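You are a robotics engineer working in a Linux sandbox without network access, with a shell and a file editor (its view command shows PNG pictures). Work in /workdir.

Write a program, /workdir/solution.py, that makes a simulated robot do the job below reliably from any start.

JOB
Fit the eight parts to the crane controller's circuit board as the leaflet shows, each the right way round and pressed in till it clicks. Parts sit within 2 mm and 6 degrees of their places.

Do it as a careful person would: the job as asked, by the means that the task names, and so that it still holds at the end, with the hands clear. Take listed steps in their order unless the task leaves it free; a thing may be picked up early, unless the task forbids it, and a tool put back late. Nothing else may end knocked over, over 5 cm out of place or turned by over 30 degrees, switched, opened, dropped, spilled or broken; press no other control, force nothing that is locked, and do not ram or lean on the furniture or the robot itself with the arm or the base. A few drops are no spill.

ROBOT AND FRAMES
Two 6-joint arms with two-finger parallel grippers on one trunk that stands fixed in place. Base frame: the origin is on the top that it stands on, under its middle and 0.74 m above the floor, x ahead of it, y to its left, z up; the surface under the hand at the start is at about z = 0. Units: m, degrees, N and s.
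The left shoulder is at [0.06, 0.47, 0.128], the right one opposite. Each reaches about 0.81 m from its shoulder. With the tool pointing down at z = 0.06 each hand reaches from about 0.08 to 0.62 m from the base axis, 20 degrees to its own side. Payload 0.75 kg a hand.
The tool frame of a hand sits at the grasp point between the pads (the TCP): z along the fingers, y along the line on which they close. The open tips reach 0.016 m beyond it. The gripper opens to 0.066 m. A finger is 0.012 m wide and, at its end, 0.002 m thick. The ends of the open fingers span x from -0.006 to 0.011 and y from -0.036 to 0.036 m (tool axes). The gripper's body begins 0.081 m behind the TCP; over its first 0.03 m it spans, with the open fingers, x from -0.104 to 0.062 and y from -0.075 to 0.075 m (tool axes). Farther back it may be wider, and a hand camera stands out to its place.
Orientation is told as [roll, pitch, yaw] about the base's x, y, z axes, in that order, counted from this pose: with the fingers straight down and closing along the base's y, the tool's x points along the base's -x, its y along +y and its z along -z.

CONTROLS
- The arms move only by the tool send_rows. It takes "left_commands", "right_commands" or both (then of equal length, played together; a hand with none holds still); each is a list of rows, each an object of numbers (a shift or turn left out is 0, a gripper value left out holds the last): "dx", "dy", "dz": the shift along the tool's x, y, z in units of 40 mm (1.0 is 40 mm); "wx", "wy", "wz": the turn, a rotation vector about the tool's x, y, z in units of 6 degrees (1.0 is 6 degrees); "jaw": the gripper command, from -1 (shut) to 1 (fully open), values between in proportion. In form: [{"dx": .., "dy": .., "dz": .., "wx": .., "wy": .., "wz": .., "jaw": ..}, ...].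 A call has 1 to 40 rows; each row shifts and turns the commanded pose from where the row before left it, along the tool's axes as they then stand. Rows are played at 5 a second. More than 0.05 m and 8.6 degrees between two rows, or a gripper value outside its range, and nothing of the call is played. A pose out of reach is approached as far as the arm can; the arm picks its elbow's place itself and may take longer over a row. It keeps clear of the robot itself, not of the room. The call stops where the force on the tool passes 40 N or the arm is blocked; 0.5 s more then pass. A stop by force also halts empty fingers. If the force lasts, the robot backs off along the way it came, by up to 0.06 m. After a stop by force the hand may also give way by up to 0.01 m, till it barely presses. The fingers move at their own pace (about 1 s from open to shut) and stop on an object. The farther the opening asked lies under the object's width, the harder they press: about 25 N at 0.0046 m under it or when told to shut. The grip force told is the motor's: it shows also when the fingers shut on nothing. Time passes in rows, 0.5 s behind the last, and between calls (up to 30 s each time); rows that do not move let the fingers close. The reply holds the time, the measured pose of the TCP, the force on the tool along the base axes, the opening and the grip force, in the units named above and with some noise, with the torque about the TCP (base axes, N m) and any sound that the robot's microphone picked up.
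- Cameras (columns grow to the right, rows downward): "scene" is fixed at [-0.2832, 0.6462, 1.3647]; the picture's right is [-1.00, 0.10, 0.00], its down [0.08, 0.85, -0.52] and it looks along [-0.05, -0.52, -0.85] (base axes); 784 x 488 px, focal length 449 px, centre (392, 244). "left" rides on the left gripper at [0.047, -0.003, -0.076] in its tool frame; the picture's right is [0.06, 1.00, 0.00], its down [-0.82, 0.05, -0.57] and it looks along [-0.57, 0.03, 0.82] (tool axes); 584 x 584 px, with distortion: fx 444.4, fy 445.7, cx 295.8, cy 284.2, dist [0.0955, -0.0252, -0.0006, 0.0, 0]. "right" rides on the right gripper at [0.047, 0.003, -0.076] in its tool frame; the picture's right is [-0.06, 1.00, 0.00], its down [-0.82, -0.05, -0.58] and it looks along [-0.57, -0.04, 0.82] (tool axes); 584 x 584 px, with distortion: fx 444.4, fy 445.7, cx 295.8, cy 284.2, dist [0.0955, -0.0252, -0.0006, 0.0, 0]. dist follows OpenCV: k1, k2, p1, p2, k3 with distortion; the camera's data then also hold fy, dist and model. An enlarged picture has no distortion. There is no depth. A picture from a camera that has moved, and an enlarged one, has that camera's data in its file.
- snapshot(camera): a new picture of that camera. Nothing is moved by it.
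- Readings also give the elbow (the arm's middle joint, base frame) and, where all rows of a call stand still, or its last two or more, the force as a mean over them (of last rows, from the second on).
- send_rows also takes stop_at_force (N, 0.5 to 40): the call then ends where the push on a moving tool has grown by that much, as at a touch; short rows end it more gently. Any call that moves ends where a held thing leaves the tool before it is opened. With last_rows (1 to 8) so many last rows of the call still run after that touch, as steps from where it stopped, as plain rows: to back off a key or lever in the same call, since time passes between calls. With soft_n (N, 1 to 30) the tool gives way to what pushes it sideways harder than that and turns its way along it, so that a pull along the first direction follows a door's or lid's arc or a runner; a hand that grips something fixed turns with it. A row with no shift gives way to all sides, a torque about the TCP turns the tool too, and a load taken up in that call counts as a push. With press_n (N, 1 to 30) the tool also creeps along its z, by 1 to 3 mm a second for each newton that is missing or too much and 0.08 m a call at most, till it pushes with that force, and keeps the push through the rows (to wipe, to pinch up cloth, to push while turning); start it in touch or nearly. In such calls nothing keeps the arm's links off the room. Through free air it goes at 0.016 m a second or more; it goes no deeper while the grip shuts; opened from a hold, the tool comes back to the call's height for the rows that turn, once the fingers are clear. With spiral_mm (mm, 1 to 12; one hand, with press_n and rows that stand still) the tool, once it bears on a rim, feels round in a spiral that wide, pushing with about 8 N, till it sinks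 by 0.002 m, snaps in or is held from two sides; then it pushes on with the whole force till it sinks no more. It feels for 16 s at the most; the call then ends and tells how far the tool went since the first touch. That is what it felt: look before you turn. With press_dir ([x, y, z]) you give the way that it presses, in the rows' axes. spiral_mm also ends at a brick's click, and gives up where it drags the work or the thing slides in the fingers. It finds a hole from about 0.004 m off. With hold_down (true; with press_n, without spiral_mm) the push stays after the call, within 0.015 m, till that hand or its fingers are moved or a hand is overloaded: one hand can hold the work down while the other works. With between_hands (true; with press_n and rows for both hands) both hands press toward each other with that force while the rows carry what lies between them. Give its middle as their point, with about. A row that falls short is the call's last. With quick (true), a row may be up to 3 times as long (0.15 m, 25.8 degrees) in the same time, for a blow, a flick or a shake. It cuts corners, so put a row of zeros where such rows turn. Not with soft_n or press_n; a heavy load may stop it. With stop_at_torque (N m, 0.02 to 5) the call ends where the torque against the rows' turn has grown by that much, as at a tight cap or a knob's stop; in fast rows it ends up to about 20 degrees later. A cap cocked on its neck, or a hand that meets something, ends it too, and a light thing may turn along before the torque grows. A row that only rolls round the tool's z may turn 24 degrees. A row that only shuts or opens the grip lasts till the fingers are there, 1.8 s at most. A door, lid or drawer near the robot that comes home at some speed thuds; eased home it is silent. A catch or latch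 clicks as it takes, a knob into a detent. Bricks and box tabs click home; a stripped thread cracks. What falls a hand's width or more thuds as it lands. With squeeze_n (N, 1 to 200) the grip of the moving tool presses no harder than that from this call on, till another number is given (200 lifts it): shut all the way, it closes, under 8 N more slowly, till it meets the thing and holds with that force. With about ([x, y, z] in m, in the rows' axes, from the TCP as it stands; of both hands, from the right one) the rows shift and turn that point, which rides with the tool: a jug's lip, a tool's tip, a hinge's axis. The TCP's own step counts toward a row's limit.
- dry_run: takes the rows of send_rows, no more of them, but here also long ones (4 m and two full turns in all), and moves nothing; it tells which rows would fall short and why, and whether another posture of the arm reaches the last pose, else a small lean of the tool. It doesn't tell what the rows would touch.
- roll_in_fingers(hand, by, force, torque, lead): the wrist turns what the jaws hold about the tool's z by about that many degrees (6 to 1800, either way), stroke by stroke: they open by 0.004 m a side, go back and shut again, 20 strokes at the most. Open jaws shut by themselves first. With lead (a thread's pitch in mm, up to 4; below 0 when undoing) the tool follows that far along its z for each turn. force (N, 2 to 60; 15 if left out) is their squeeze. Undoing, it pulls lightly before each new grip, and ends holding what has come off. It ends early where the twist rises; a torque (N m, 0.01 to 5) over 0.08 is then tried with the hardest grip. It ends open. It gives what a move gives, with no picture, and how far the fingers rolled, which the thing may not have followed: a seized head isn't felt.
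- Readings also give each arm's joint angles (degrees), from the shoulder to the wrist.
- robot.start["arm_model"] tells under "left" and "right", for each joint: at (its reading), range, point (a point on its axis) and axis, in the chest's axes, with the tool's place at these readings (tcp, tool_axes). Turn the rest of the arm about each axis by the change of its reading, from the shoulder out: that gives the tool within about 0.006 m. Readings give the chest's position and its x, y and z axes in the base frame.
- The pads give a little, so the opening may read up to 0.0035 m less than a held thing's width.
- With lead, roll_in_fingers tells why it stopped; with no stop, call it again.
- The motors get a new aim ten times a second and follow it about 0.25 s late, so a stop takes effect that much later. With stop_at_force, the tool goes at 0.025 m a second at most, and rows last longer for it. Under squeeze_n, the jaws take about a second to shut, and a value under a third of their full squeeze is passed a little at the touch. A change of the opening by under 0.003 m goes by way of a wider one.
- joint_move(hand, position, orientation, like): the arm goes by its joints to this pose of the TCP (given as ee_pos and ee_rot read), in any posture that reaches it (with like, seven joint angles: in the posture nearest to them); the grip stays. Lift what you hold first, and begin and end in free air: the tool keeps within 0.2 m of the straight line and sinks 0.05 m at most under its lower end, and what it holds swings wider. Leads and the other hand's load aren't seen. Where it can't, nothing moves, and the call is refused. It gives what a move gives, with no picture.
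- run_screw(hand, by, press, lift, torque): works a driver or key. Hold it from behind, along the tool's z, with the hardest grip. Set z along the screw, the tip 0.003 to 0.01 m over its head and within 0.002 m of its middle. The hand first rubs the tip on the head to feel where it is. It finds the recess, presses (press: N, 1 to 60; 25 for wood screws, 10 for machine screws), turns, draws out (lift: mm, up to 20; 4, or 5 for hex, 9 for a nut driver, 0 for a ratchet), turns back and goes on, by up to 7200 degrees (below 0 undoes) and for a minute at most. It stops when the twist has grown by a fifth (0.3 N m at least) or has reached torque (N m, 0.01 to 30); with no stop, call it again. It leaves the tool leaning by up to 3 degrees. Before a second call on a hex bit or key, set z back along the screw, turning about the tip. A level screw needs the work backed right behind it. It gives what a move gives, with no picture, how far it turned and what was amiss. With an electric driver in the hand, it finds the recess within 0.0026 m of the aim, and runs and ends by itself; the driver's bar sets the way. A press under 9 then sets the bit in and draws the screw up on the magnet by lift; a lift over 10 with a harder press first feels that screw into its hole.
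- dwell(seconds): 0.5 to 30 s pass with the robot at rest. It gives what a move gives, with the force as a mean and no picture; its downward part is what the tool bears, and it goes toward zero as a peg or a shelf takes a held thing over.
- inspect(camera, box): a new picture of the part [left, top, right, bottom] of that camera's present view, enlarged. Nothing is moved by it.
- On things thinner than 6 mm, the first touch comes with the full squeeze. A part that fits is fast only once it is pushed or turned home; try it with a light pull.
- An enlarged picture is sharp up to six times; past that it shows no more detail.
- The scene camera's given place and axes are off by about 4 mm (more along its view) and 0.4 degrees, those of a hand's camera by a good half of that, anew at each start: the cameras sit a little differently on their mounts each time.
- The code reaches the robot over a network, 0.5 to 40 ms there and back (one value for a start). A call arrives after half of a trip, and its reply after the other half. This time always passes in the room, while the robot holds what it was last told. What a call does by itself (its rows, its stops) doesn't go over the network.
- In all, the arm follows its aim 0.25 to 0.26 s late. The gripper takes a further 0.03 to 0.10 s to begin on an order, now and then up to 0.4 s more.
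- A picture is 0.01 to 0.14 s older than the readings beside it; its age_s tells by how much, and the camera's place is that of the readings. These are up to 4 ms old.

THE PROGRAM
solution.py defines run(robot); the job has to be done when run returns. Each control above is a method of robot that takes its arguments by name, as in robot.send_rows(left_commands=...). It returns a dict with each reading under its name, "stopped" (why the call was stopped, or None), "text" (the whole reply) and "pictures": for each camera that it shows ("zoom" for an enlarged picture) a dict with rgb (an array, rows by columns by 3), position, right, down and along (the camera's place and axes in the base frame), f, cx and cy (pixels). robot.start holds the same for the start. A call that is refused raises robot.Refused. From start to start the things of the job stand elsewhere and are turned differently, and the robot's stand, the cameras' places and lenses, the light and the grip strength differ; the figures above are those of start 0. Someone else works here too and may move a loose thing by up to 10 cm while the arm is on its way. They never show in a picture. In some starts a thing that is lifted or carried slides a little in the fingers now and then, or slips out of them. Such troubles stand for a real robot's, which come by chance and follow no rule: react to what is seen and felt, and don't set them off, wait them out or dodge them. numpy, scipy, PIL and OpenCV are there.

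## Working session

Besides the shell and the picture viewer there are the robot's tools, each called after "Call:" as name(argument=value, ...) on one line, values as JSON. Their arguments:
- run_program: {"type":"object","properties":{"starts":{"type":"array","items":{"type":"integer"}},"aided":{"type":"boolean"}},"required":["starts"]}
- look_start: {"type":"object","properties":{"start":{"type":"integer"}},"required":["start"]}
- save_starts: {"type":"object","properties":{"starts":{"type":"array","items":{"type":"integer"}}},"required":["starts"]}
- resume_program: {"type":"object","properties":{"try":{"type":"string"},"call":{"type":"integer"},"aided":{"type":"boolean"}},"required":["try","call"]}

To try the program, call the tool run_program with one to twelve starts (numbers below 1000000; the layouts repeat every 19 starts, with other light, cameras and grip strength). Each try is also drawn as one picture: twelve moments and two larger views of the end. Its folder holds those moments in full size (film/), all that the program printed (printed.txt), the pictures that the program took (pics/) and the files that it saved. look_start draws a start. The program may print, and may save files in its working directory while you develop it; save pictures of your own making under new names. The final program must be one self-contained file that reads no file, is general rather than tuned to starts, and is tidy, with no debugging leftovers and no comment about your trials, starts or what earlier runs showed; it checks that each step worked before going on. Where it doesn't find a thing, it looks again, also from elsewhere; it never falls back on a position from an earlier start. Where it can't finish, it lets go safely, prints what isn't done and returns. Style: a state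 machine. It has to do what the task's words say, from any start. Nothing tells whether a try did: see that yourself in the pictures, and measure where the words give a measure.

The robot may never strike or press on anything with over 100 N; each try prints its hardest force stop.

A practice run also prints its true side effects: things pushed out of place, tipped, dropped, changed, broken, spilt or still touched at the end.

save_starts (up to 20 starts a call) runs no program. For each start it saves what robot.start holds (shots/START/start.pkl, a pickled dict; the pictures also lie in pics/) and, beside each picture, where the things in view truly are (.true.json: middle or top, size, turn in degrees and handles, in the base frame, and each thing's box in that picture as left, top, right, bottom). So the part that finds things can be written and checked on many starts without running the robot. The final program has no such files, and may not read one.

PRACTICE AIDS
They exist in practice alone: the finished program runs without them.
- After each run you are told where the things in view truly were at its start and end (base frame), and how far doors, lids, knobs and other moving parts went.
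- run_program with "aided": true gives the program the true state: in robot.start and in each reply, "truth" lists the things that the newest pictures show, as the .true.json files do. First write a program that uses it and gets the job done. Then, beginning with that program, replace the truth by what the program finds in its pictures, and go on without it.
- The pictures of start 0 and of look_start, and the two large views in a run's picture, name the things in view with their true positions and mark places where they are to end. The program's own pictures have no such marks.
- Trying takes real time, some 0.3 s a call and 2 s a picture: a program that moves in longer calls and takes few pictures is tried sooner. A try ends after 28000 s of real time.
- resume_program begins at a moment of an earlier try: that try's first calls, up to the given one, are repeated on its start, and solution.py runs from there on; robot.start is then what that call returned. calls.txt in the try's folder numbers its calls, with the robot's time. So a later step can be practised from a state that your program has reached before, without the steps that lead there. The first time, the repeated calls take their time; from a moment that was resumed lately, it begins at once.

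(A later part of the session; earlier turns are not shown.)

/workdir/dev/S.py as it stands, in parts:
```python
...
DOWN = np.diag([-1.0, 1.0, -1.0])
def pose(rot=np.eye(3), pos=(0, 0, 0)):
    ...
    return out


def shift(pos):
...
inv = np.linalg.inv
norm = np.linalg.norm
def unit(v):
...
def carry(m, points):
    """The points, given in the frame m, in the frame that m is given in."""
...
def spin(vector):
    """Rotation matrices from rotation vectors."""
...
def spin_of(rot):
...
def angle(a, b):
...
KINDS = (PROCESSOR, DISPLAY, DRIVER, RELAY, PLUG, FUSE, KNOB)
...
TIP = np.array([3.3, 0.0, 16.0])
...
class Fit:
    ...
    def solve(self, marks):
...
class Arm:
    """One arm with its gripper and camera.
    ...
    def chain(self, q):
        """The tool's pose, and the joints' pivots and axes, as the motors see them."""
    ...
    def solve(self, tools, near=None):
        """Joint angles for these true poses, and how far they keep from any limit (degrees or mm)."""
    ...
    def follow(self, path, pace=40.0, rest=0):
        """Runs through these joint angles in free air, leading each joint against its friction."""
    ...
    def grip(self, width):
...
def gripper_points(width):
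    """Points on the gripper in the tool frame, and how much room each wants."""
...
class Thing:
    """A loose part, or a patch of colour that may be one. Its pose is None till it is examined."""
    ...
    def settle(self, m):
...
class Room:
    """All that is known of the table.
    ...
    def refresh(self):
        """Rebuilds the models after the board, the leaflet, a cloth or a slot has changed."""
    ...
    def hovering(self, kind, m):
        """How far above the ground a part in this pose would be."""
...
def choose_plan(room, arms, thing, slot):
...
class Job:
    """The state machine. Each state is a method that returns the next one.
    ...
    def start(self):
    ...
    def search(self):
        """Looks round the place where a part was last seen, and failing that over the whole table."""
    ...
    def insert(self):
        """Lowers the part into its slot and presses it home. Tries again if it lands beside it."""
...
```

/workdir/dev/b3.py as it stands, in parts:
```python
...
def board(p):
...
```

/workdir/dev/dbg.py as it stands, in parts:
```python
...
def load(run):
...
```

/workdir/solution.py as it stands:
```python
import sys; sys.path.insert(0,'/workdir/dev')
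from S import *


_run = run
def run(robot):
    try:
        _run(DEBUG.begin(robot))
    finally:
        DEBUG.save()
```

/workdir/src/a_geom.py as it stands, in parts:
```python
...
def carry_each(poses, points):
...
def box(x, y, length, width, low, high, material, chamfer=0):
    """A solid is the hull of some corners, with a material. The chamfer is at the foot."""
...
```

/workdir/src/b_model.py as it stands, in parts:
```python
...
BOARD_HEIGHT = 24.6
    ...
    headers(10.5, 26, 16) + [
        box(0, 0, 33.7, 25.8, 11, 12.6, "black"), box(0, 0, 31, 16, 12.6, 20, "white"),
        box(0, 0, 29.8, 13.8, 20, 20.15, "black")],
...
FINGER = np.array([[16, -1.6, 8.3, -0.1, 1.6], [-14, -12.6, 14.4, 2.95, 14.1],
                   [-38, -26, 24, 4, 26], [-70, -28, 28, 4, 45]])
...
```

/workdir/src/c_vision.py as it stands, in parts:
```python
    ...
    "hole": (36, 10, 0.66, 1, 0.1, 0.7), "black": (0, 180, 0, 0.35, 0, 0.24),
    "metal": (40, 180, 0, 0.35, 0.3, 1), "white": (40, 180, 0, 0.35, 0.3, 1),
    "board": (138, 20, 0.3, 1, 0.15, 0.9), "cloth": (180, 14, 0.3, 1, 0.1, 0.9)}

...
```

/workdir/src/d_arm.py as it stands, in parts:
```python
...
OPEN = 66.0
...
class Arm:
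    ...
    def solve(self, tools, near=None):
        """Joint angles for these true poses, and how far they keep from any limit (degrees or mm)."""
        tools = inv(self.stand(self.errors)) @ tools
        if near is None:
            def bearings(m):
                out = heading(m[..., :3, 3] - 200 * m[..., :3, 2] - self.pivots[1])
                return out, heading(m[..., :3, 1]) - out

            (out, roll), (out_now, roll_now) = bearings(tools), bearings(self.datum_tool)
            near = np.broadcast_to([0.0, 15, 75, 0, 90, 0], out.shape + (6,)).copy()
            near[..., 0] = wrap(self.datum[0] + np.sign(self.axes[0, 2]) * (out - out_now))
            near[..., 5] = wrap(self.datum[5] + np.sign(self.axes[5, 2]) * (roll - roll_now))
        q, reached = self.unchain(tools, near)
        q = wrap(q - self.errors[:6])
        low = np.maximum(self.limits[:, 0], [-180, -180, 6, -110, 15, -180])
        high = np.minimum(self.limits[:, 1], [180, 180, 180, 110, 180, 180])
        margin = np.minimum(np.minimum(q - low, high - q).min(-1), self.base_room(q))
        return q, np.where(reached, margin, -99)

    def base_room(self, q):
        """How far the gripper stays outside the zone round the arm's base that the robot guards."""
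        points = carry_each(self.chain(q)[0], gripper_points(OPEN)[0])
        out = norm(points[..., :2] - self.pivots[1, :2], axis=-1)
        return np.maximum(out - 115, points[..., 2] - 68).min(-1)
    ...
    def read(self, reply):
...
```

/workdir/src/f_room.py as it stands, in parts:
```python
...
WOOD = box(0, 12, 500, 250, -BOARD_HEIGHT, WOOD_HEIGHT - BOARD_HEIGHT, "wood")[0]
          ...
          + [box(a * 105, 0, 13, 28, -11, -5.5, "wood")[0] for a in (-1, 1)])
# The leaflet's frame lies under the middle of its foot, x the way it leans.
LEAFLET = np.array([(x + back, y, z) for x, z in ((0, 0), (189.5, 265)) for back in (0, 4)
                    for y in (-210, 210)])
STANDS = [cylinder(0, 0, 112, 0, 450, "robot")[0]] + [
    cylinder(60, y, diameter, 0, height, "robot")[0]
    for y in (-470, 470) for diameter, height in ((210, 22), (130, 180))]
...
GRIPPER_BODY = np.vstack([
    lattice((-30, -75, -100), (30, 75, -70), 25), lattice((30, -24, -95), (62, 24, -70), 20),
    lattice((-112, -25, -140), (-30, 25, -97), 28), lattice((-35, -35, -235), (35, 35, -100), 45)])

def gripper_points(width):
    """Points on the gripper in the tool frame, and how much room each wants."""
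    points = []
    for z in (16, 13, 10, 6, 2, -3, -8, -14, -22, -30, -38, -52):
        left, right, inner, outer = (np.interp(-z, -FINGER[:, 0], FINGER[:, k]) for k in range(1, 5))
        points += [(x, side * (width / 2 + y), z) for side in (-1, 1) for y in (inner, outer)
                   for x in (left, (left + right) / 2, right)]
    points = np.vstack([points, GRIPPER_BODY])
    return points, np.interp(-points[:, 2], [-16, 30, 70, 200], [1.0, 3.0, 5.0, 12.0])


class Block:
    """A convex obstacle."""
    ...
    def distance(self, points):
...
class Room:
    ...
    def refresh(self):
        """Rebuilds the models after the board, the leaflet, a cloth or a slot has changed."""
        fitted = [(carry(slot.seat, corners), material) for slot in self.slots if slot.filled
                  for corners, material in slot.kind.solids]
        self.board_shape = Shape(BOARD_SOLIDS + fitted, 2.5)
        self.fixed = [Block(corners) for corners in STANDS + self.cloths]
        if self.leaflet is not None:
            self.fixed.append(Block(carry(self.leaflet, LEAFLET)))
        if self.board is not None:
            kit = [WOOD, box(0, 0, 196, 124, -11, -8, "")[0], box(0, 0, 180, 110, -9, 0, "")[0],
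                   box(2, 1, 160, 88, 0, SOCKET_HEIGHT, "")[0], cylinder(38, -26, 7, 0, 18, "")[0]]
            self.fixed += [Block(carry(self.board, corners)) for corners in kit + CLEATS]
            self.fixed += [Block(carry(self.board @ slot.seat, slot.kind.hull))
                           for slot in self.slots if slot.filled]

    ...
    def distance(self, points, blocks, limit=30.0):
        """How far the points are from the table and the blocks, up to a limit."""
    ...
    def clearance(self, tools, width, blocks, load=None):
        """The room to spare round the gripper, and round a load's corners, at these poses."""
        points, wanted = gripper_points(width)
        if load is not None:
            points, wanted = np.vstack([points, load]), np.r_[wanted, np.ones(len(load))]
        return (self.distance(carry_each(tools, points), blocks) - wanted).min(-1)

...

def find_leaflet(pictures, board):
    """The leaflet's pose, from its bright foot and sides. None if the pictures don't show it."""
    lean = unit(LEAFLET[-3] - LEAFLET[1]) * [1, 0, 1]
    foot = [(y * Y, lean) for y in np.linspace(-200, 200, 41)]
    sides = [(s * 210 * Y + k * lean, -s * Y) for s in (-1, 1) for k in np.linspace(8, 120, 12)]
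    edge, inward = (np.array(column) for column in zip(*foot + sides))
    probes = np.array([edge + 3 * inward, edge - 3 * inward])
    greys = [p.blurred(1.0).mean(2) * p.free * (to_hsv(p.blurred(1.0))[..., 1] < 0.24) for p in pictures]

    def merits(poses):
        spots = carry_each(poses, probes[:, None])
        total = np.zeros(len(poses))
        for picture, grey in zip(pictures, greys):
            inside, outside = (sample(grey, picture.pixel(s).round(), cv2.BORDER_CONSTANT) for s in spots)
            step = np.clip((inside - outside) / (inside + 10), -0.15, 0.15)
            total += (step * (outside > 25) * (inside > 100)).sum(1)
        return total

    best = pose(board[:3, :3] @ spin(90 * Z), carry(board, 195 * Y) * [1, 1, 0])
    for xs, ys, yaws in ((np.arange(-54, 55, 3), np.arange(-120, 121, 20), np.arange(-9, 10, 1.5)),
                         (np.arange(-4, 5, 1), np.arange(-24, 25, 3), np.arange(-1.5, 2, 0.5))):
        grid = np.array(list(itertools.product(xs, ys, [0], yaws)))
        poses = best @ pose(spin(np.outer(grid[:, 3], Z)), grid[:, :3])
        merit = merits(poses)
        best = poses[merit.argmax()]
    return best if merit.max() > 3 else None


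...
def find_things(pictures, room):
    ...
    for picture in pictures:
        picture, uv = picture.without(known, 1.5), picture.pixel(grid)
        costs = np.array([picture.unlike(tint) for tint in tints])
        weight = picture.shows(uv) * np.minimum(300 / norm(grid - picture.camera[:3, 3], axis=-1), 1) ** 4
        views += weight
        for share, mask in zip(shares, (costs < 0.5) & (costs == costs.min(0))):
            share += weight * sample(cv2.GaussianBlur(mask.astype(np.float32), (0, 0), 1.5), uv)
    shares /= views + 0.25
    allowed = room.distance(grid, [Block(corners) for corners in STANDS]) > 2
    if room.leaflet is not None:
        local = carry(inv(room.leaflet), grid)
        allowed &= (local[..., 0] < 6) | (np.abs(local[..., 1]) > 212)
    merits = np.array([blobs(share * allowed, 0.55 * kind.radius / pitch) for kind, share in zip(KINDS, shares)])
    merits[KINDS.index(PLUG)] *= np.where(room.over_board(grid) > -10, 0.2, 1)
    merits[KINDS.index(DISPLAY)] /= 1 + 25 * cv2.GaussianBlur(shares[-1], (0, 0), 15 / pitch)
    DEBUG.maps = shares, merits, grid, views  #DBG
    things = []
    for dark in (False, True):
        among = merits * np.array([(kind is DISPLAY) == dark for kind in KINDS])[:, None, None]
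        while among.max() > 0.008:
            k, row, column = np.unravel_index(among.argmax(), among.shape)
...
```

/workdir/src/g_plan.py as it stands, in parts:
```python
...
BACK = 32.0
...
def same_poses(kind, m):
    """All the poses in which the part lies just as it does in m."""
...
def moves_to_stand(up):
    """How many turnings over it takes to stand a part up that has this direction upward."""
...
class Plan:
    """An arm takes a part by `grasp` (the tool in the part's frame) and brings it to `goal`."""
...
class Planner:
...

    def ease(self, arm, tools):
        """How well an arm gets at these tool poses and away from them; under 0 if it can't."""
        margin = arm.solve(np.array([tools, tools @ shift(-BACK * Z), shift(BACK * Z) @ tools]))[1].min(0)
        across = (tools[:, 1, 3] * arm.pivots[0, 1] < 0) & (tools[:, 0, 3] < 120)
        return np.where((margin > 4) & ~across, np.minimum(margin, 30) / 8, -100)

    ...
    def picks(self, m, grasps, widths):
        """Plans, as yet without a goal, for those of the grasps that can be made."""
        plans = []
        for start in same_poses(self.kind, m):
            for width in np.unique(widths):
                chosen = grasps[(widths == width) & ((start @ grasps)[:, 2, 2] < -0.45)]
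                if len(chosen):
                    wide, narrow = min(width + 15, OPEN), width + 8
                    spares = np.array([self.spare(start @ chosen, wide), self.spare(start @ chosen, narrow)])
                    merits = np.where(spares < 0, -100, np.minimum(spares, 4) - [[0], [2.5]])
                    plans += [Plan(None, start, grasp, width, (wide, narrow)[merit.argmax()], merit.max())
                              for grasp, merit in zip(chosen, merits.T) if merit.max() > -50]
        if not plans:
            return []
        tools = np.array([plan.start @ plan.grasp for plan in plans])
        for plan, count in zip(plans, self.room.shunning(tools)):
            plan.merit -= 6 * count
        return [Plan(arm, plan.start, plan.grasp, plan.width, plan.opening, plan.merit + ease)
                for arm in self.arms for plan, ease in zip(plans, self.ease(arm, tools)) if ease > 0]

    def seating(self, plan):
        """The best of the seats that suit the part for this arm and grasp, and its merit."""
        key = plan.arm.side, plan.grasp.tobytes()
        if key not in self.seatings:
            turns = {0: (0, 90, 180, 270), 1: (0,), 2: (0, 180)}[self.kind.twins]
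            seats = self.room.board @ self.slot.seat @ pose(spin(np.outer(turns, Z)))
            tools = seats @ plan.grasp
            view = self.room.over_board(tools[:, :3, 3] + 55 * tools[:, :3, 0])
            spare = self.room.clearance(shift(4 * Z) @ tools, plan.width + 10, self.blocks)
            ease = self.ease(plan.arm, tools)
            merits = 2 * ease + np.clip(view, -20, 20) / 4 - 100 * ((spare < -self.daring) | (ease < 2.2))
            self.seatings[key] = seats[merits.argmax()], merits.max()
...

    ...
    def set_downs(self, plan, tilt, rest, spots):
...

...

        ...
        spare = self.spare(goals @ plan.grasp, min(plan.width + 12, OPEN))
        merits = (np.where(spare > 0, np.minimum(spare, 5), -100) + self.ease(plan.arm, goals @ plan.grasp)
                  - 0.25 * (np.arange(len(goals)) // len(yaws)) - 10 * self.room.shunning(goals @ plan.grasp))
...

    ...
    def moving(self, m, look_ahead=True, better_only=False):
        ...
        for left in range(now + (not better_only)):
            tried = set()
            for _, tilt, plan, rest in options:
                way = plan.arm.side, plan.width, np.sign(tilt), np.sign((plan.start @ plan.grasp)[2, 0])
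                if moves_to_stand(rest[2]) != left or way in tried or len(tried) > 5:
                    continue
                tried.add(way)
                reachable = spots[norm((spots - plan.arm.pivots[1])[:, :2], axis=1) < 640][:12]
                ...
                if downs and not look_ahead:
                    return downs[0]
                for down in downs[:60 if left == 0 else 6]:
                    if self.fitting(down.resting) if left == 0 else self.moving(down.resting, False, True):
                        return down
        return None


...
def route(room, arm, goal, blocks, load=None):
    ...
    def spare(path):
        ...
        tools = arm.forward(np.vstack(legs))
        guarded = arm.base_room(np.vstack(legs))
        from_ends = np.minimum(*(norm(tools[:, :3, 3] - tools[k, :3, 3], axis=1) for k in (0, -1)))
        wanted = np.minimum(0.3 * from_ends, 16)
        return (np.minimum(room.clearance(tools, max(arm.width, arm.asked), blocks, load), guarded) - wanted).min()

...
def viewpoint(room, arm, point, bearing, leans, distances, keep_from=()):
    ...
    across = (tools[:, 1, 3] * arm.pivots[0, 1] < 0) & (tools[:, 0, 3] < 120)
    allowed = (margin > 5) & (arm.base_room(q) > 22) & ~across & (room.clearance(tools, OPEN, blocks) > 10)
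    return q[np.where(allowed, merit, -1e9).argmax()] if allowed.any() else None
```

```bash
cd /workdir; cat dev/x_dry.py dev/selfc.py | head -70; cat > dev/t5.py <<'E'
"""offline planner over the full layouts: t5.py part nparts [layouts]"""
import os; os.environ['OMP_NUM_THREADS']=os.environ['OPENBLAS_NUM_THREADS']='1'
import sys; sys.path.insert(0,'/workdir/dev')
import pickle,time,dbg
from S import *
K={k.name:k for k in KINDS}; L=pickle.load(open('/workdir/dev/layouts.pkl','rb'))
class R: pass
def build(s):
    r=R(); r.start=pickle.load(open(f'/workdir/shots/{s}/start.pkl','rb')); arms=[Arm(r,h) for h in('right','left')]
    room=Room(); l=L[s]; room.board,room.leaflet,room.cloths=l['board'],l['leaflet'],l['cloths']; room.refresh()
    for name,t,m,ok in l['parts']:
        k=K[name]
        if not ok: m=pose(spin(t['yaw']*Z)@spin(t['tilt']*X)); m[:3,3]=np.array(t['centre'])*1000-m[:3,:3]@k.centre
        th=Thing(k,None); th.settle(shift(-np.clip(room.hovering(k,m),-6,6)*Z)@m); room.things.append(th)
    return arms,room
def play(arms,room):
    out=[]
    for slot in room.slots:
        g=min((x for x in room.things if x.kind is slot.kind),key=lambda t:angle(t.pose[:3,2],Z))
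        txt=slot.kind.name[:3]+'%d:'%angle(g.pose[:3,2],Z)
        for n in range(5):
            t0=time.time(); p=choose_plan(room,arms,g,slot); t0=time.time()-t0
            if t0>8: txt+='[%.0fs]'%t0
            if p is None: txt+='NONE'; break
            if p.fits: txt+=p.arm.side[0].upper(); break
            txt+='%s%d(%d>%d~%d)'%(p.arm.side[0],angle(p.resting[:3,2],Z),angle((p.start@p.grasp)[:3,2],-Z),angle((p.goal@p.grasp)[:3,2],-Z),angle(p.goal[2,:3],p.resting[2,:3])); g.settle(p.resting)
        if len(txt)>7 or 'NONE' in txt: out.append(txt)
        room.things.remove(g); slot.filled=True; room.refresh()
    return out
if __name__=='__main__':
    part,parts=int(sys.argv[1]),int(sys.argv[2])
    for s in ([int(a) for a in sys.argv[3:]] or range(19))[part::parts]:
        t0=time.time(); print(s,' '.join(play(*build(s))),'%.0fs'%(time.time()-t0),flush=True)
E
cat > dev/tt.sh <<'E'
#!/bin/bash
cd /workdir; python dev/build.py lib
(timeout 550 python dev/t5.py 0 2 "$@" > /tmp/t0.txt 2>&1 & timeout 550 python dev/t5.py 1 2 "$@" > /tmp/t1.txt 2>&1; wait); cat /tmp/t0.txt /tmp/t1.txt | sort -n
E
chmod +x dev/tt.sh; dev/tt.sh
```

```text
def run(robot):
    import pickle
    job = Job(robot)
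    job.start()
    arm = job.arms[0]
    rng = np.random.default_rng(1)
    arm.follow([arm.solve(pose(DOWN, [260, -260, 150]))[0]], rest=2)
    now = arm.chain(arm.command)[0]
    out = []
    while len(out) < 420:
        trunk = len(out) % 3 == 2
        centre = np.array([0, 0, 0.]) if trunk else np.array([60, -470, 0.])
        b = rng.uniform(-100, 10) if trunk else rng.uniform(10, 110)
        d = np.array([np.cos(np.radians(b)), np.sin(np.radians(b)), 0])
        rot = spin(rng.uniform(-180, 180) * Z) @ spin(rng.choice([0, 0, 1]) * rng.uniform(-50, 50) * Y) @ DOWN
        z = rng.choice([15, 15, 40, 80, 130])
        tools = np.array([pose(rot, centre + d * r + z * Z) for r in np.arange(290, 60, -8.0)])
        q0, margin = arm.solve(tools[0])
        if margin < 5:
            continue
        q, margins = arm.solve(tools, q0)
        lead = arm.chain(np.linspace(arm.command, q0, 7))[0]
        allt = np.concatenate([lead, tools[1:]])
        steps = inv(allt[:-1]) @ allt[1:]
        rows = [dict(zip(("dx", "dy", "dz", "wx", "wy", "wz"), row)) for row in np.c_[steps[:, :3, 3] / 40, spin_of(steps[:, :3, :3]) / 6].tolist()]
        try:
            r = robot.dry_run(right_commands=rows)
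        except robot.Refused as e:
            out.append(dict(err=str(e)))
            continue
        out.append(dict(tools=allt[1:], q=q, margins=margins, text=r["text"], keys=list(r), trunk=trunk))
    pickle.dump(dict(out=out, start={k: v for k, v in robot.start.items() if k != "pictures"}), open("dry.pkl", "wb"))
    print(out[0]["text"][:600], out[0]["keys"])
import sys; sys.path.insert(0,'/workdir/dev')
import pickle,re,numpy as np,dbg
from S import *
D=pickle.load(open('/workdir/runs/015_start7/dry.pkl','rb')); T=[];tr=[];sh=[]
for o in D['out']:
    m=re.search(r'\(row (\d+): ([^;]*); short by ([\d.]+) m and ([\d.]+)',o.get('text',''))
    if not m or 'body' not in m[2] or int(m[1])<8: continue
    k=int(m[1])-1; t=o['tools'][k].copy(); d=unit(o['tools'][k-1][:3,3]-t[:3,3]); t[:3,3]+=d*min(float(m[3])*1000,12); T.append(t); tr.append(o['trunk']); sh.append(float(m[3]))
T=np.array(T); tr=np.array(tr); print(np.unique(sh,return_counts=True))
def clear(x,T,tr):
    ya,za,ra,xb,zb,rb,xc,zc,rc,zd,rd,re_,h,dr,h2,zf,rf,rfoot=x
    P=np.array([(0,ya,za),(0,-ya,za),(xb,0,zb),(xc,0,zc),(0,0,zd),(0,0,zf)]); R=np.array([ra,ra,rb,rc,rd,rf])
    W=P@np.swapaxes(T[:,:3,:3],1,2)+T[:,None,:3,3]
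    c=np.where(tr[:,None],[0,0],[60,-470])[:,None]
    up=np.maximum(W[...,2]-np.where(tr,h2,h)[:,None],0)
    d=np.hypot(norm(W[...,:2]-c,axis=-1),up)-R+np.where(tr,dr,0)[:,None]
    return d.min(1),d.argmin(1)
x0=np.array([60,-85,115,-60,-130,70,40,-90,90,-220,100,0,90,70,90,-30,130,0.])
for sel,name in ((~tr,'stand'),(tr|True,'all')):
    f=least_squares(lambda x:np.r_[clear(x,T[sel],tr[sel])[0],(x-x0)*.02],x0,loss='soft_l1',f_scale=4)
    d,a=clear(f.x,T[sel],tr[sel]); print(name,f.x.round(),np.percentile(d,[0,5,25,50,75,95,100]),np.bincount(a))
    print(np.percentile(d[tr[sel]],[0,5,25,50,75,95,100]) if tr[sel].any() else '')
P,_=gripper_points(66.); W=P@np.swapaxes(T[:,:3,:3],1,2)+T[:,None,:3,3]
def sdf(q): return norm(np.maximum(q,0),axis=-1)+np.minimum(q.max(-1),0)
def cl(x,kind):
    w=W[~tr]-[60,-470,0]; r=norm(w[...,:2],axis=-1)
    col=sdf(np.stack([r-x[3],w[...,2]-x[4]],-1))
    if kind=='cyl': b=sdf(np.stack([r-x[0],w[...,2]-x[1]],-1))
    else: b=sdf(np.stack([abs(w[...,0])-x[0],abs(w[...,1])-x[5],w[...,2]-x[1]],-1))
    d=np.minimum(b,col)-x[2]; return d.min(1),d.argmin(1)
for kind in('cyl','box'):
    x0=np.array([100,60,20,25,150,100.])
    f=least_squares(lambda x:np.r_[cl(x,kind)[0],(x-x0)*.02],x0,loss='soft_l1',f_scale=4); d,a=cl(f.x,kind)
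    print(kind,f.x.round(),np.percentile(d,[0,5,25,50,75,95,100]))
    b=heading(T[~tr][:,:3,3]-[60,-470,0]); print([ (k,np.median(d[(b>=k)&(b<k+10)]).round()) for k in range(10,110,10)])
0 mot179:l108(22>48~0)l0(48>53~5)L rel90:r0(37>53~1)R spe179:r90(22>53~15)l0(37>48~4)R 7s
1 pro179:[91s]l0(29>65~84)L spe89:r0(14>42~32)R 93s
2 dis179:l123(0>53~2)r0(41>53~28)R mot0:l0(0>0~0)R mot0:l0(0>0~0)R 7s
3 dis5:l0(2>5~1)L mot109:r108(10>11~0)r0(41>53~13)R 3s
4 pro0:l0(0>0~0)L dis0:r0(20>17~1)L rel0:r0(20>17~1)R 3s
5 dis0:l0(0>0~0)L 2s
6 mot0:l0(0>0~0)R rel90:r90(29>23~5)r0(60>29~0)R 5s
7 dis179:l123(0>53~2)l0(48>42~32)L mot109:l108(33>29~3)r0(33>53~20)R mot109:l108(10>11~0)l0(48>53~5)L rel0:NONE ter0:r0(7>5~1)R 6s
8 dis179:l123(0>53~2)l0(56>42~25)L mot0:l0(10>11~1)L rel90:l90(6>5~1)l0(60>29~0)L 5s
9 dis101:r0(56>36~8)L car89:r0(29>53~5)R 2s
10 dis179:l123(15>42~0)l0(33>53~35)L 3s
11 spe179:r90(30>53~9)r0(30>53~5)R 3s
12 mot0:l0(0>0~0)R mot179:l108(37>29~3)l0(48>53~5)R rel0:r0(19>17~1)R 5s
13  1s
14 pro89:l0(29>53~5)L dis135:l100(1>36~1)l0(47>42~10)L mot109:l0(34>53~20)L 4s
15 pro0:l0(7>5~1)L mot109:l0(41>53~13)L car0:r0(30>29~0)R 3s
16 mot109:l108(3>0~3)l0(48>53~5)L 3s
17 pro40:l0(2>35~1)L mot179:l108(22>48~0)l0(33>53~20)L 3s
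18 pro40:r0(2>36~1)R mot109:l108(3>0~3)l0(48>42~17)L car0:l0(0>0~0)R 5s
```

```bash
cd /workdir; cat > dev/x_dry2.py <<'E'


def run(robot):
    import pickle, re
    job = Job(robot)
    job.start()
    arm = job.arms[0]
    arm.follow([arm.solve(pose(DOWN, [260, -260, 150]))[0]], rest=2)
    out = []
    for width in (66, 28, 0):
      arm.grip(width)
      for b in (30, 65, 90):
       for rel in (0, 40, 70, 90, 140, 180, -40, -90, -140):
        for tilt in (0, 25, 45, 60):
            if width == 0 and b != 65: continue
            d = np.array([np.cos(np.radians(b)), np.sin(np.radians(b)), 0])
            t = tilt * (1 if abs(rel) <= 90 else -1)
            rot = spin((b + rel) * Z) @ spin(t * Y) @ DOWN
            tools = np.array([pose(rot, np.array([60, -470, 14.]) + d * r - rot @ TIP) for r in np.arange(230, 80, -5.0)])
            q0, margin = arm.solve(tools[0])
            if margin < 3:
                continue
            q, margins = arm.solve(tools, q0)
            lead = arm.chain(np.linspace(arm.command, q0, 7))[0]
            allt = np.concatenate([lead, tools[1:]])
            steps = inv(allt[:-1]) @ allt[1:]
            rows = [dict(zip(("dx", "dy", "dz", "wx", "wy", "wz"), row)) for row in np.c_[steps[:, :3, 3] / 40, spin_of(steps[:, :3, :3]) / 6].tolist()]
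            try:
                r = robot.dry_run(right_commands=rows)
            except robot.Refused as e:
                continue
            out.append(dict(width=width, b=b, rel=rel, tilt=t, tools=allt[1:], q=q, text=r["text"]))
    pickle.dump(out, open("dry.pkl", "wb"))
    print(len(out))
E
python dev/build.py dev dev/x_dry2.py
```

```text
(no output)
```

Call:
run_program(starts=[7], aided=true)

```text
start 7: the program ran to its end; ended at 9 s after 228 calls; force stops 0; side effects: none; picture: runs/018_start7/film.png
truly, at the start (base frame, m): processor module middle [0.143, 0.05, 0.022], turned -21.0 degrees; display module middle [0.192, 0.227, 0.01], turned -37.0 degrees; motor driver middle [0.353, 0.198, 0.011], turned -154.0 degrees; motor driver middle [0.359, 0.017, 0.011], turned 146.0 degrees; terminal plug middle [0.086, -0.085, 0.025], turned 60.0 degrees; cartridge fuse middle [0.15, -0.212, 0.025], turned 95.0 degrees; controller circuit board middle [0.188, -0.085, 0.028], turned -90.0 degrees; circuit kit board middle [0.2, -0.085, 0.009], turned -90.0 degrees; circuit leaflet middle [0.478, -0.111, 0.133], turned -90.0 degrees; teal club t-shirt middle [0.304, -0.556, 0.035], its own corners (two of the hem, then the upper outer ends) [[0.331, -0.6, 0.001], [0.293, -0.56, 0.001], [0.329, -0.446, 0.001], [0.338, -0.527, 0.001]], the middle of its top edge [0.323, -0.533, 0.066], 16% lying open; teal club t-shirt middle [0.301, 0.331, 0.038], its own corners (two of the hem, then the upper outer ends) [[0.219, 0.344, 0.002], [0.311, 0.358, 0.002], [0.32, 0.231, 0.001], [0.245, 0.407, 0.002]], the middle of its top edge [0.391, 0.272, 0.001], 16% lying open
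truly, at the end (base frame, m): processor module middle [0.143, 0.05, 0.022], turned -21.0 degrees; display module middle [0.192, 0.227, 0.01], turned -37.0 degrees; motor driver middle [0.353, 0.198, 0.011], turned -154.0 degrees; motor driver middle [0.359, 0.017, 0.011], turned 146.0 degrees; terminal plug middle [0.086, -0.085, 0.025], turned 60.0 degrees; cartridge fuse middle [0.15, -0.212, 0.025], turned 95.0 degrees; controller circuit board middle [0.188, -0.085, 0.028], turned -90.0 degrees; circuit kit board middle [0.2, -0.085, 0.009], turned -90.0 degrees; circuit leaflet middle [0.478, -0.111, 0.133], turned -90.0 degrees; teal club t-shirt middle [0.304, -0.556, 0.035], its own corners (two of the hem, then the upper outer ends) [[0.331, -0.6, 0.001], [0.293, -0.56, 0.001], [0.329, -0.446, 0.001], [0.338, -0.527, 0.001]], the middle of its top edge [0.323, -0.533, 0.066], 16% lying open; teal club t-shirt middle [0.301, 0.331, 0.038], its own corners (two of the hem, then the upper outer ends) [[0.219, 0.344, 0.002], [0.311, 0.358, 0.002], [0.32, 0.231, 0.001], [0.245, 0.407, 0.002]], the middle of its top edge [0.391, 0.272, 0.001], 16% lying open
224
```

```bash
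cd /workdir; cat > /tmp/e.py <<'E'
import sys; sys.path.insert(0,'/workdir/dev')
import pickle,re,dbg
from S import *
D=pickle.load(open('runs/018_start7/dry.pkl','rb')); tab={}; rows=[]
for o in D:
    m=re.search(r'\(row (\d+): ([^;]*); short by ([\d.]+) m and ([\d.]+)',o['text'])
    if not m: v='none'
    elif 'body' not in m[2] or int(m[1])<8: v='r%s'%m[1]
    else:
        k=int(m[1])-1; t=o['tools'][k].copy(); d=unit(o['tools'][k-1][:3,3]-t[:3,3]); t[:3,3]+=d*min(float(m[3])*1000,6)
        r=norm((carry(t,TIP)-[60,-470,0])[:2]); P=carry(t,gripper_points(o['width'])[0]); e=np.maximum(norm(P[:,:2]-[60,-470],axis=1)-115,P[:,2]-68)
        v='%3.0f(%3.0f)'%(r,e.min()); rows.append((o['width'],t))
    tab.setdefault((o['b'],o['rel'],o['tilt']),{})[o['width']]=v
for b in (30,65,90):
    for rel in (0,40,70,90,140,180,-40,-90,-140):
        x=[ '%d: '%k[2]+' '.join(v.values()) for k,v in tab.items() if k[:2]==(b,rel)]
        if x and (b==65 or rel in(0,40,90)): print(b,rel,' | '.join(x))
pickle.dump(rows,open('/tmp/guard.pkl','wb'))
print(D[3]['text'][:500])
E
python /tmp/e.py
```

```text
30 0 0: 130(  0) 140(  6) | 25: 110( -5) 114( -5) | 45: 101(-12) 110( -8) | 60:  96(-16) 104(-13)
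30 40 0: 168(  4) 161(  6) | 25: 140(  1) 133(  1) | 45: 131( -6) 125( -2) | 60: 124(-12) 118( -8)
30 90 0: 175(  1) 156(  1) | 25: 176(  4) 156(  4) | 45: 171( -1) 163( -2) | 60: 166( -2) 146( -7)
65 0 0: 134(  4) 136(  2) 136(  0) | 25: 110( -5) 111( -8) 110(-10) | 45: 101(-12) 104(-14) 101(-18) | 60:  96(-16)  98(-18)  96(-21)
65 40 0: 156( -3) 144( -6) 140( -2) | 25: 131( -7) 121( -9) 111(-12) | 45: 121(-16) 109(-18) 103(-16) | 60: 116(-20) 104(-22)  95(-23)
65 70 0: 171( -2) 155(  0) 141( -0) | 25: 151( -9) 135( -8) 135(  1) | 45: 145( -8) 135( -3) 135(  8) | 60: 140( -8) 121(-10) 113( -6)
65 90 0: 171( -0) 151( -0) 139( -0) | 25: 170( -1) 170( 10) 170( 10) | 45: 169( -1) 169(  2) 169(  2) | 60: 161( -7) 161( -3) 161( -3)
65 140 0: 171(  0) 156( -1) 145( -3) | -25: 146(  0) 136( -2) 126( -2) | -45: 134( -3) 121( -6) 111( -8) | -60: 129( -7) 118( -8) 108(-10)
65 -40 0: 165(  1) 155(  0) 140( -2) | 25: 140(  1) 130( -1) 124( -1) | 45: 131( -6) 121( -6) 110( -9) | 60: 126(-10) 116(-10) 106(-12)
65 -90 0: 170(  0) 149( -2) 138(  0) | 25: 170( -1) 150( -2) 135( -3) | 45: 176(  4) 176(  8) 176(  8) | 60: 166( -2) 166(  0) 166(  0)
65 -140 0: 160( -6) 150( -7) 145( -3) | -25: 136( -7) 125(-10) 115(-11) | -45: 123(-14) 111(-16) 106(-13) | -60: 119(-17) 105(-21)  99(-19)
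90 0 0: 131(  1) 135(  1) | 25: 109( -5) 111( -8) | 45: 101(-12) 104(-14) | 60:  96(-16)  98(-18)
90 40 0: 166(  2) 155(  0) | 25: 140(  1) 131( -0) | 45: 130( -7) 120( -7) | 60: 124(-12) 115(-11)
90 90 0: 171(  0) 150( -1) | 25: 175(  4) 175( 10) | 45: 174(  2) 174(  6) | 60: 166( -2) 160( -4)
right hand would fall short: row 34, 35 (row 34: the arm would meet the robot's body; short by 0.007 m and 0.0 degrees; no clear posture reaches the last pose from here)
```

```bash
cd /workdir; cat > /tmp/e2.py <<'E'
import sys; sys.path.insert(0,'/workdir/dev')
import pickle,re,dbg
from S import *
rows=pickle.load(open('/tmp/guard.pkl','rb'))
D=pickle.load(open('/workdir/runs/015_start7/dry.pkl','rb'))
for o in D['out']:
    m=re.search(r'\(row (\d+): ([^;]*); short by ([\d.]+) m and ([\d.]+)',o.get('text',''))
    if not m or 'body' not in m[2] or int(m[1])<8 or o['trunk']: continue
    k=int(m[1])-1; t=o['tools'][k].copy(); d=unit(o['tools'][k-1][:3,3]-t[:3,3]); t[:3,3]+=d*min(float(m[3])*1000,12); rows.append((66,t))
W=np.array([carry(t,gripper_points(w)[0])-[60,-470,0] for w,t in rows]); low=np.array([t[2,3]<35 for w,t in rows]); print(len(W),low.sum())
lz=gripper_points(66)[0][:,2]
def sdf(q): return norm(np.maximum(q,0),axis=-1)+np.minimum(q.max(-1),0)
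def models(name,x):
    r=norm(W[...,:2],axis=-1); z=W[...,2]
    if name=='cyl': d=np.maximum(r-x[0],z-x[1])
    if name=='ell': d=(np.hypot(r/x[0],(z-x[1])/x[2])-1)*x[2]
    if name=='round': d=sdf(np.stack([r-x[0],abs(z-x[1])-x[2]],-1))-x[3]
    if name=='tip': d=np.maximum(r-x[0],z-x[1])+np.maximum(lz-x[2],0)*x[3]
    if name=='box': d=sdf(np.stack([abs(W[...,0]-x[4])-x[0],abs(W[...,1])-x[5],abs(z-x[1])-x[2]],-1))-x[3]
    if name=='slope': d=np.maximum(np.maximum(r-x[0],z-x[1]),r-x[2]-x[3]*z)
    return d.min(1)
for name,x0 in dict(cyl=[115,68],ell=[115,40,40],round=[80,40,5,30],tip=[115,68,0,.7],box=[70,40,5,30,0,70],slope=[115,68,95,.5]).items():
    x0=np.array(x0,float); f=least_squares(lambda x:np.r_[models(name,x),(x-x0)*.01],x0,loss='soft_l1',f_scale=4); d=models(name,f.x)
    print(name,f.x.round(1),np.percentile(d[low],[0,5,25,50,75,95,100]).round(),np.percentile(d[~low],[0,5,25,50,75,95,100]).round())
E
timeout 300 python /tmp/e2.py
```

```text
497 333
cyl [102.7 109.7] [-25. -11.  -6.  -0.   4.   9.  16.] [-28. -10.  -2.   0.   4.   8.  15.]
ell [114.7  56.3  63.4] [-16.  -7.  -3.  -1.   1.   4.   6.] [-16.  -3.   0.   2.   4.   6.  27.]
round [49.4 52.4 -3.7 64.5] [-23. -11.  -6.  -1.   2.   6.   8.] [-25.  -5.   1.   2.   7.  11.  32.]
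tip [101.3 104.2 -70.   -0.1] [-19. -12.  -4.  -1.   4.   9.  12.] [-25. -10.  -2.   3.   3.   8.  13.]
box [ 12.6  58.5 -73.1 138.9  -7.5  -3.5] [-17.  -9.  -5.  -2.   1.   8.  12.] [-19.  -4.   1.   3.   5.  10.  35.]
slope [102.7 109.7  91.6   1.1] [-25. -11.  -6.  -0.   4.   9.  16.] [-28. -10.  -2.   0.   4.   8.  15.]
```

```bash
cd /workdir; cat >> /tmp/e2.py <<'E'
print()
r=norm(W[...,:2],axis=-1); z=W[...,2]
def m2(name,x):
    if name=='slope': d=np.maximum(np.maximum(r-x[0],z-x[3]),r-x[1]-x[2]*z)
    if name=='tip': d=np.maximum(r-x[0],z-x[3])+np.maximum(lz-x[1],0)*x[2]
    if name=='ball': d=np.hypot(r,z-x[1])-x[0]+np.maximum(lz-x[2],0)*x[3]
    if name=='ring': d=np.hypot(r-x[2],z-x[1])-x[0]+np.maximum(lz+14,0)*x[3]
    return d.min(1)
for name,x0 in dict(slope=[116,90,.5,68],tip=[116,-14,.5,68],ball=[115,50,0,.3],ring=[60,50,55,.2]).items():
    x0=np.array(x0,float); f=least_squares(lambda x:np.r_[m2(name,x),(x-x0)*.05],x0,loss='soft_l1',f_scale=4); d=m2(name,f.x)
    print(name,f.x.round(2),np.percentile(d[low],[0,5,25,50,75,95,100]).round(),np.percentile(d[~low],[0,5,25,50,75,95,100]).round())
E
timeout 300 python /tmp/e2.py | tail -4
```

```text
slope [102.67  97.35   0.5  109.74] [-25. -11.  -6.  -0.   4.   9.  16.] [-28. -10.  -2.   0.   4.   8.  15.]
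tip [101.77 -14.    -0.23 104.65] [-20. -13.  -5.  -1.   3.   8.  13.] [-25.  -8.  -1.   2.   5.   8.  14.]
ball [114.85  28.8   -2.38   0.68] [-26. -17.  -7.  -1.   2.   7.  11.] [-25.  -5.  -1.   3.   8.  14.  21.]
ring [44.17 59.24 66.93 -0.35] [-18. -10.  -4.  -0.   3.   7.   9.] [-22.  -9.  -2.   0.   4.   8.  28.]
```

```bash
cd /workdir; cp -r src /tmp/src_1630; cat > /tmp/ed.py <<'E'
def sub(f,a,b,n=1):
    p='/workdir/src/'+f; s=open(p).read(); assert s.count(a)>=1,(f,a); assert n!=1 or s.count(a)==1,(f,a,s.count(a)); open(p,'w').write(s.replace(a,b))
E
python - <<'E'
exec(open('/tmp/ed.py').read())
sub('b_model.py' if 'box(0, 0, 33.7, 25.8, 11, 12.6, "black")' in open('/workdir/src/b_model.py').read() else 'a_geom.py','box(0, 0, 33.7, 25.8, 11, 12.6, "black")','box(0, 0, 33.7, 25.8, 11, 12.6, "slate")')
sub('c_vision.py','''    "metal": (40, 180, 0, 0.35, 0.3, 1), "white": (40, 180, 0, 0.35, 0.3, 1),
''','''    "slate": (0, 180, 0, 0.35, 0, 0.4), "metal": (40, 180, 0, 0.35, 0.3, 1),
    "white": (40, 180, 0, 0.35, 0.3, 1),
''')
# arm
sub('d_arm.py','''        margin = np.minimum(np.minimum(q - low, high - q).min(-1), self.base_room(q))
        return q, np.where(reached, margin, -99)

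    def base_room(self, q):
        """How far the gripper stays outside the zone round the arm's base that the robot guards."""
        points = carry_each(self.chain(q)[0], gripper_points(OPEN)[0])
''','''        return q, np.where(reached, np.minimum(q - low, high - q).min(-1), -99)

    def base_room(self, q, width):
        """How far the gripper stays outside the zone round the arm's base that the robot guards."""
        points = carry_each(self.chain(q)[0], gripper_points(width))
''')
sub('d_arm.py','keep from any limit (degrees or mm).','keep from their limits.')
sub('f_room.py','''def gripper_points(width):
    """Points on the gripper in the tool frame, and how much room each wants."""
    points = []
    for z in (16, 13, 10, 6, 2, -3, -8, -14, -22, -30, -38, -52):
        left, right, inner, outer = (np.interp(-z, -FINGER[:, 0], FINGER[:, k]) for k in range(1, 5))
        points += [(x, side * (width / 2 + y), z) for side in (-1, 1) for y in (inner, outer)
                   for x in (left, (left + right) / 2, right)]
    points = np.vstack([points, GRIPPER_BODY])
    return points, np.interp(-points[:, 2], [-16, 30, 70, 200], [1.0, 3.0, 5.0, 12.0])
''','''def shut_gripper():
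    """Points on the shut gripper, the way each moves as it opens, and how much room each wants."""
    points, sides = [], []
    for z, side in itertools.product((16, 13, 10, 6, 2, -3, -8, -14, -22, -30, -38, -52), (-1, 1)):
        left, right, inner, outer = (np.interp(-z, -FINGER[:, 0], FINGER[:, k]) for k in range(1, 5))
        points += [(x, side * y, z) for y in (inner, outer) for x in (left, (left + right) / 2, right)]
        sides += [side] * 6
    points = np.vstack([points, GRIPPER_BODY])
    return (points, np.outer(sides + [0] * len(GRIPPER_BODY), Y / 2),
            np.interp(-points[:, 2], [-16, 30, 70, 200], [1.0, 3.0, 5.0, 12.0]))


SHUT, OPENING, ROOM_WANTED = shut_gripper()


def gripper_points(width):
    return SHUT + np.multiply.outer(width, OPENING)
''')
sub('f_room.py','''        points, wanted = gripper_points(width)
''','''        points, wanted = gripper_points(width), ROOM_WANTED
''')
sub('f_room.py','''# The leaflet's frame lies under the middle of its foot, x the way it leans.
LEAFLET = np.array([(x + back, y, z) for x, z in ((0, 0), (189.5, 265)) for back in (0, 4)
                    for y in (-210, 210)])
''','''WALL = box(0, 490, 3000, 200, -BOARD_HEIGHT, 1000, "wall")[0]
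# The leaflet's frame lies under the middle of its foot, x the way it leans.
LEAFLET_LEAN = np.array([189.5, 0, 265])
LEAFLET = np.array([corner + y * Y for y in (-210, 210)
                    for corner in (0 * X, 194 * X, LEAFLET_LEAN, LEAFLET_LEAN + 4 * X)])
''')
sub('f_room.py','''        if self.leaflet is not None:
            self.fixed.append(Block(carry(self.leaflet, LEAFLET)))
        if self.board is not None:
            kit = [WOOD, box''','''        if self.board is not None:
            self.fixed.append(Block(carry(self.leaflet, LEAFLET) if self.leaflet is not None else
                                    carry(behind(self.board, 165), LEAFLET * [1, 1.5, 1])))
            kit = [WALL, WOOD, box''')
sub('f_room.py','''def find_leaflet(pictures, board):''','''def behind(board, distance):
    """The pose of a leaflet that stands this far behind the board's middle."""
    return pose(board[:3, :3] @ spin(90 * Z), carry(board, distance * Y) * [1, 1, 0])


def find_leaflet(pictures, board):''')
sub('f_room.py','''    lean = unit(LEAFLET[-3] - LEAFLET[1]) * [1, 0, 1]
''','''    lean = unit(LEAFLET_LEAN)
''')
sub('f_room.py','''    best = pose(board[:3, :3] @ spin(90 * Z), carry(board, 195 * Y) * [1, 1, 0])
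''','''    best = behind(board, 195)
''')
sub('f_room.py','''    allowed = room.distance(grid, [Block(corners) for corners in STANDS]) > 2
    if room.leaflet is not None:
        local = carry(inv(room.leaflet), grid)
        allowed &= (local[..., 0] < 6) | (np.abs(local[..., 1]) > 212)
''','''    allowed = np.min([Block(corners).distance(grid) for corners in STANDS], 0) > 2
    allowed &= Block(carry(room.board, WALL)).distance(grid) > 60
    if room.leaflet is not None:
        local = carry(inv(room.leaflet), grid)
        allowed &= (local[..., 0] < 6) | (np.abs(local[..., 1]) > 212)
''')
sub('g_plan.py','''    def ease(self, arm, tools):
        """How well an arm gets at these tool poses and away from them; under 0 if it can't."""
        margin = arm.solve(np.array([tools, tools @ shift(-BACK * Z), shift(BACK * Z) @ tools]))[1].min(0)
''','''    def ease(self, arm, tools, width):
        """How well an arm gets at these tool poses and away from them; under 0 if it can't."""
        q, margin = arm.solve(np.array([tools, tools @ shift(-BACK * Z), shift(BACK * Z) @ tools]))
        margin = np.minimum(margin, arm.base_room(q, width) + 5 * self.daring).min(0)
''')
sub('g_plan.py','''        plans = []
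        for start in same_poses(self.kind, m):''','''        plans = []
        cramped = min(norm((m[:3, 3] - arm.pivots[1])[:2]) for arm in self.arms) < 170
        for start in same_poses(self.kind, m):''')
sub('g_plan.py','np.minimum(spares, 4) - [[0], [2.5]])','np.minimum(spares, 4) - [[9 * cramped], [2.5]])')
sub('g_plan.py','''        return [Plan(arm, plan.start, plan.grasp, plan.width, plan.opening, plan.merit + ease)
                for arm in self.arms for plan, ease in zip(plans, self.ease(arm, tools)) if ease > 0]''','''        openings = np.array([plan.opening for plan in plans])
        return [Plan(arm, plan.start, plan.grasp, plan.width, plan.opening, plan.merit + ease) for arm in self.arms
                for plan, ease in zip(plans, self.ease(arm, tools, openings)) if ease > 0]''')
sub('g_plan.py','ease = self.ease(plan.arm, tools)','ease = self.ease(plan.arm, tools, OPEN)')
sub('g_plan.py','self.ease(plan.arm, goals @ plan.grasp)','self.ease(plan.arm, goals @ plan.grasp, OPEN)')
sub('g_plan.py','''        guarded = arm.base_room(np.vstack(legs))
''','''        width = max(arm.width, arm.asked)
        guarded = arm.base_room(np.vstack(legs), width)
''')
sub('g_plan.py','room.clearance(tools, max(arm.width, arm.asked), blocks, load)','room.clearance(tools, width, blocks, load)')
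sub('g_plan.py','(arm.base_room(q) > 22)','(arm.base_room(q, OPEN) > 22)')
sub('g_plan.py','''            tried = set()
            for _, tilt, plan, rest in options:
                way = plan.arm.side, plan.width, np.sign(tilt), np.sign((plan.start @ plan.grasp)[2, 0])
                if moves_to_stand(rest[2]) != left or way in tried or len(tried) > 5:
                    continue
''','''            tried, dead_ends = set(), []
            for _, tilt, plan, rest in options:
                way = plan.arm.side, plan.width, np.sign(tilt), np.sign((plan.start @ plan.grasp)[2, 0])
                if (moves_to_stand(rest[2]) != left or way in tried or len(tried) > 5
                        or left > 0 and any(angle(rest[2], up) < 5 for up in dead_ends)):
                    continue
''')
sub('g_plan.py','''                        return down
        return None
''','''                        return down
                dead_ends += [rest[2]] if downs else []
        return None
''')
E
grep -n "gripper_points" src/*.py dev/t5.py; dev/tt.sh 1 7 12 4 6 15
```

```text
src/d_arm.py:99:        points = carry_each(self.chain(q)[0], gripper_points(width))
src/f_room.py:45:def gripper_points(width):
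src/f_room.py:119:        points, wanted = gripper_points(width), ROOM_WANTED
1 pro179:[21s]l0(29>65~84)L spe89:r0(14>42~32)R 23s
4 pro0:l0(0>0~0)L dis0:r0(20>17~1)L 3s
6 mot0:l0(0>0~0)R rel90:r90(14>11~2)r0(60>29~0)R 6s
7 dis179:l123(0>53~2)l0(48>42~32)L mot109:l108(33>29~3)r0(33>53~20)R mot109:l108(10>11~0)l0(48>53~5)L rel0:r0(30>29~0)R ter0:r0(7>5~1)R 9s
12 mot0:l0(0>0~0)R mot179:l108(37>29~3)l0(48>53~5)R rel0:r0(19>17~1)R 6s
15 pro0:l0(7>5~1)L mot109:l0(41>53~13)L car0:r0(30>29~0)R 4s
```

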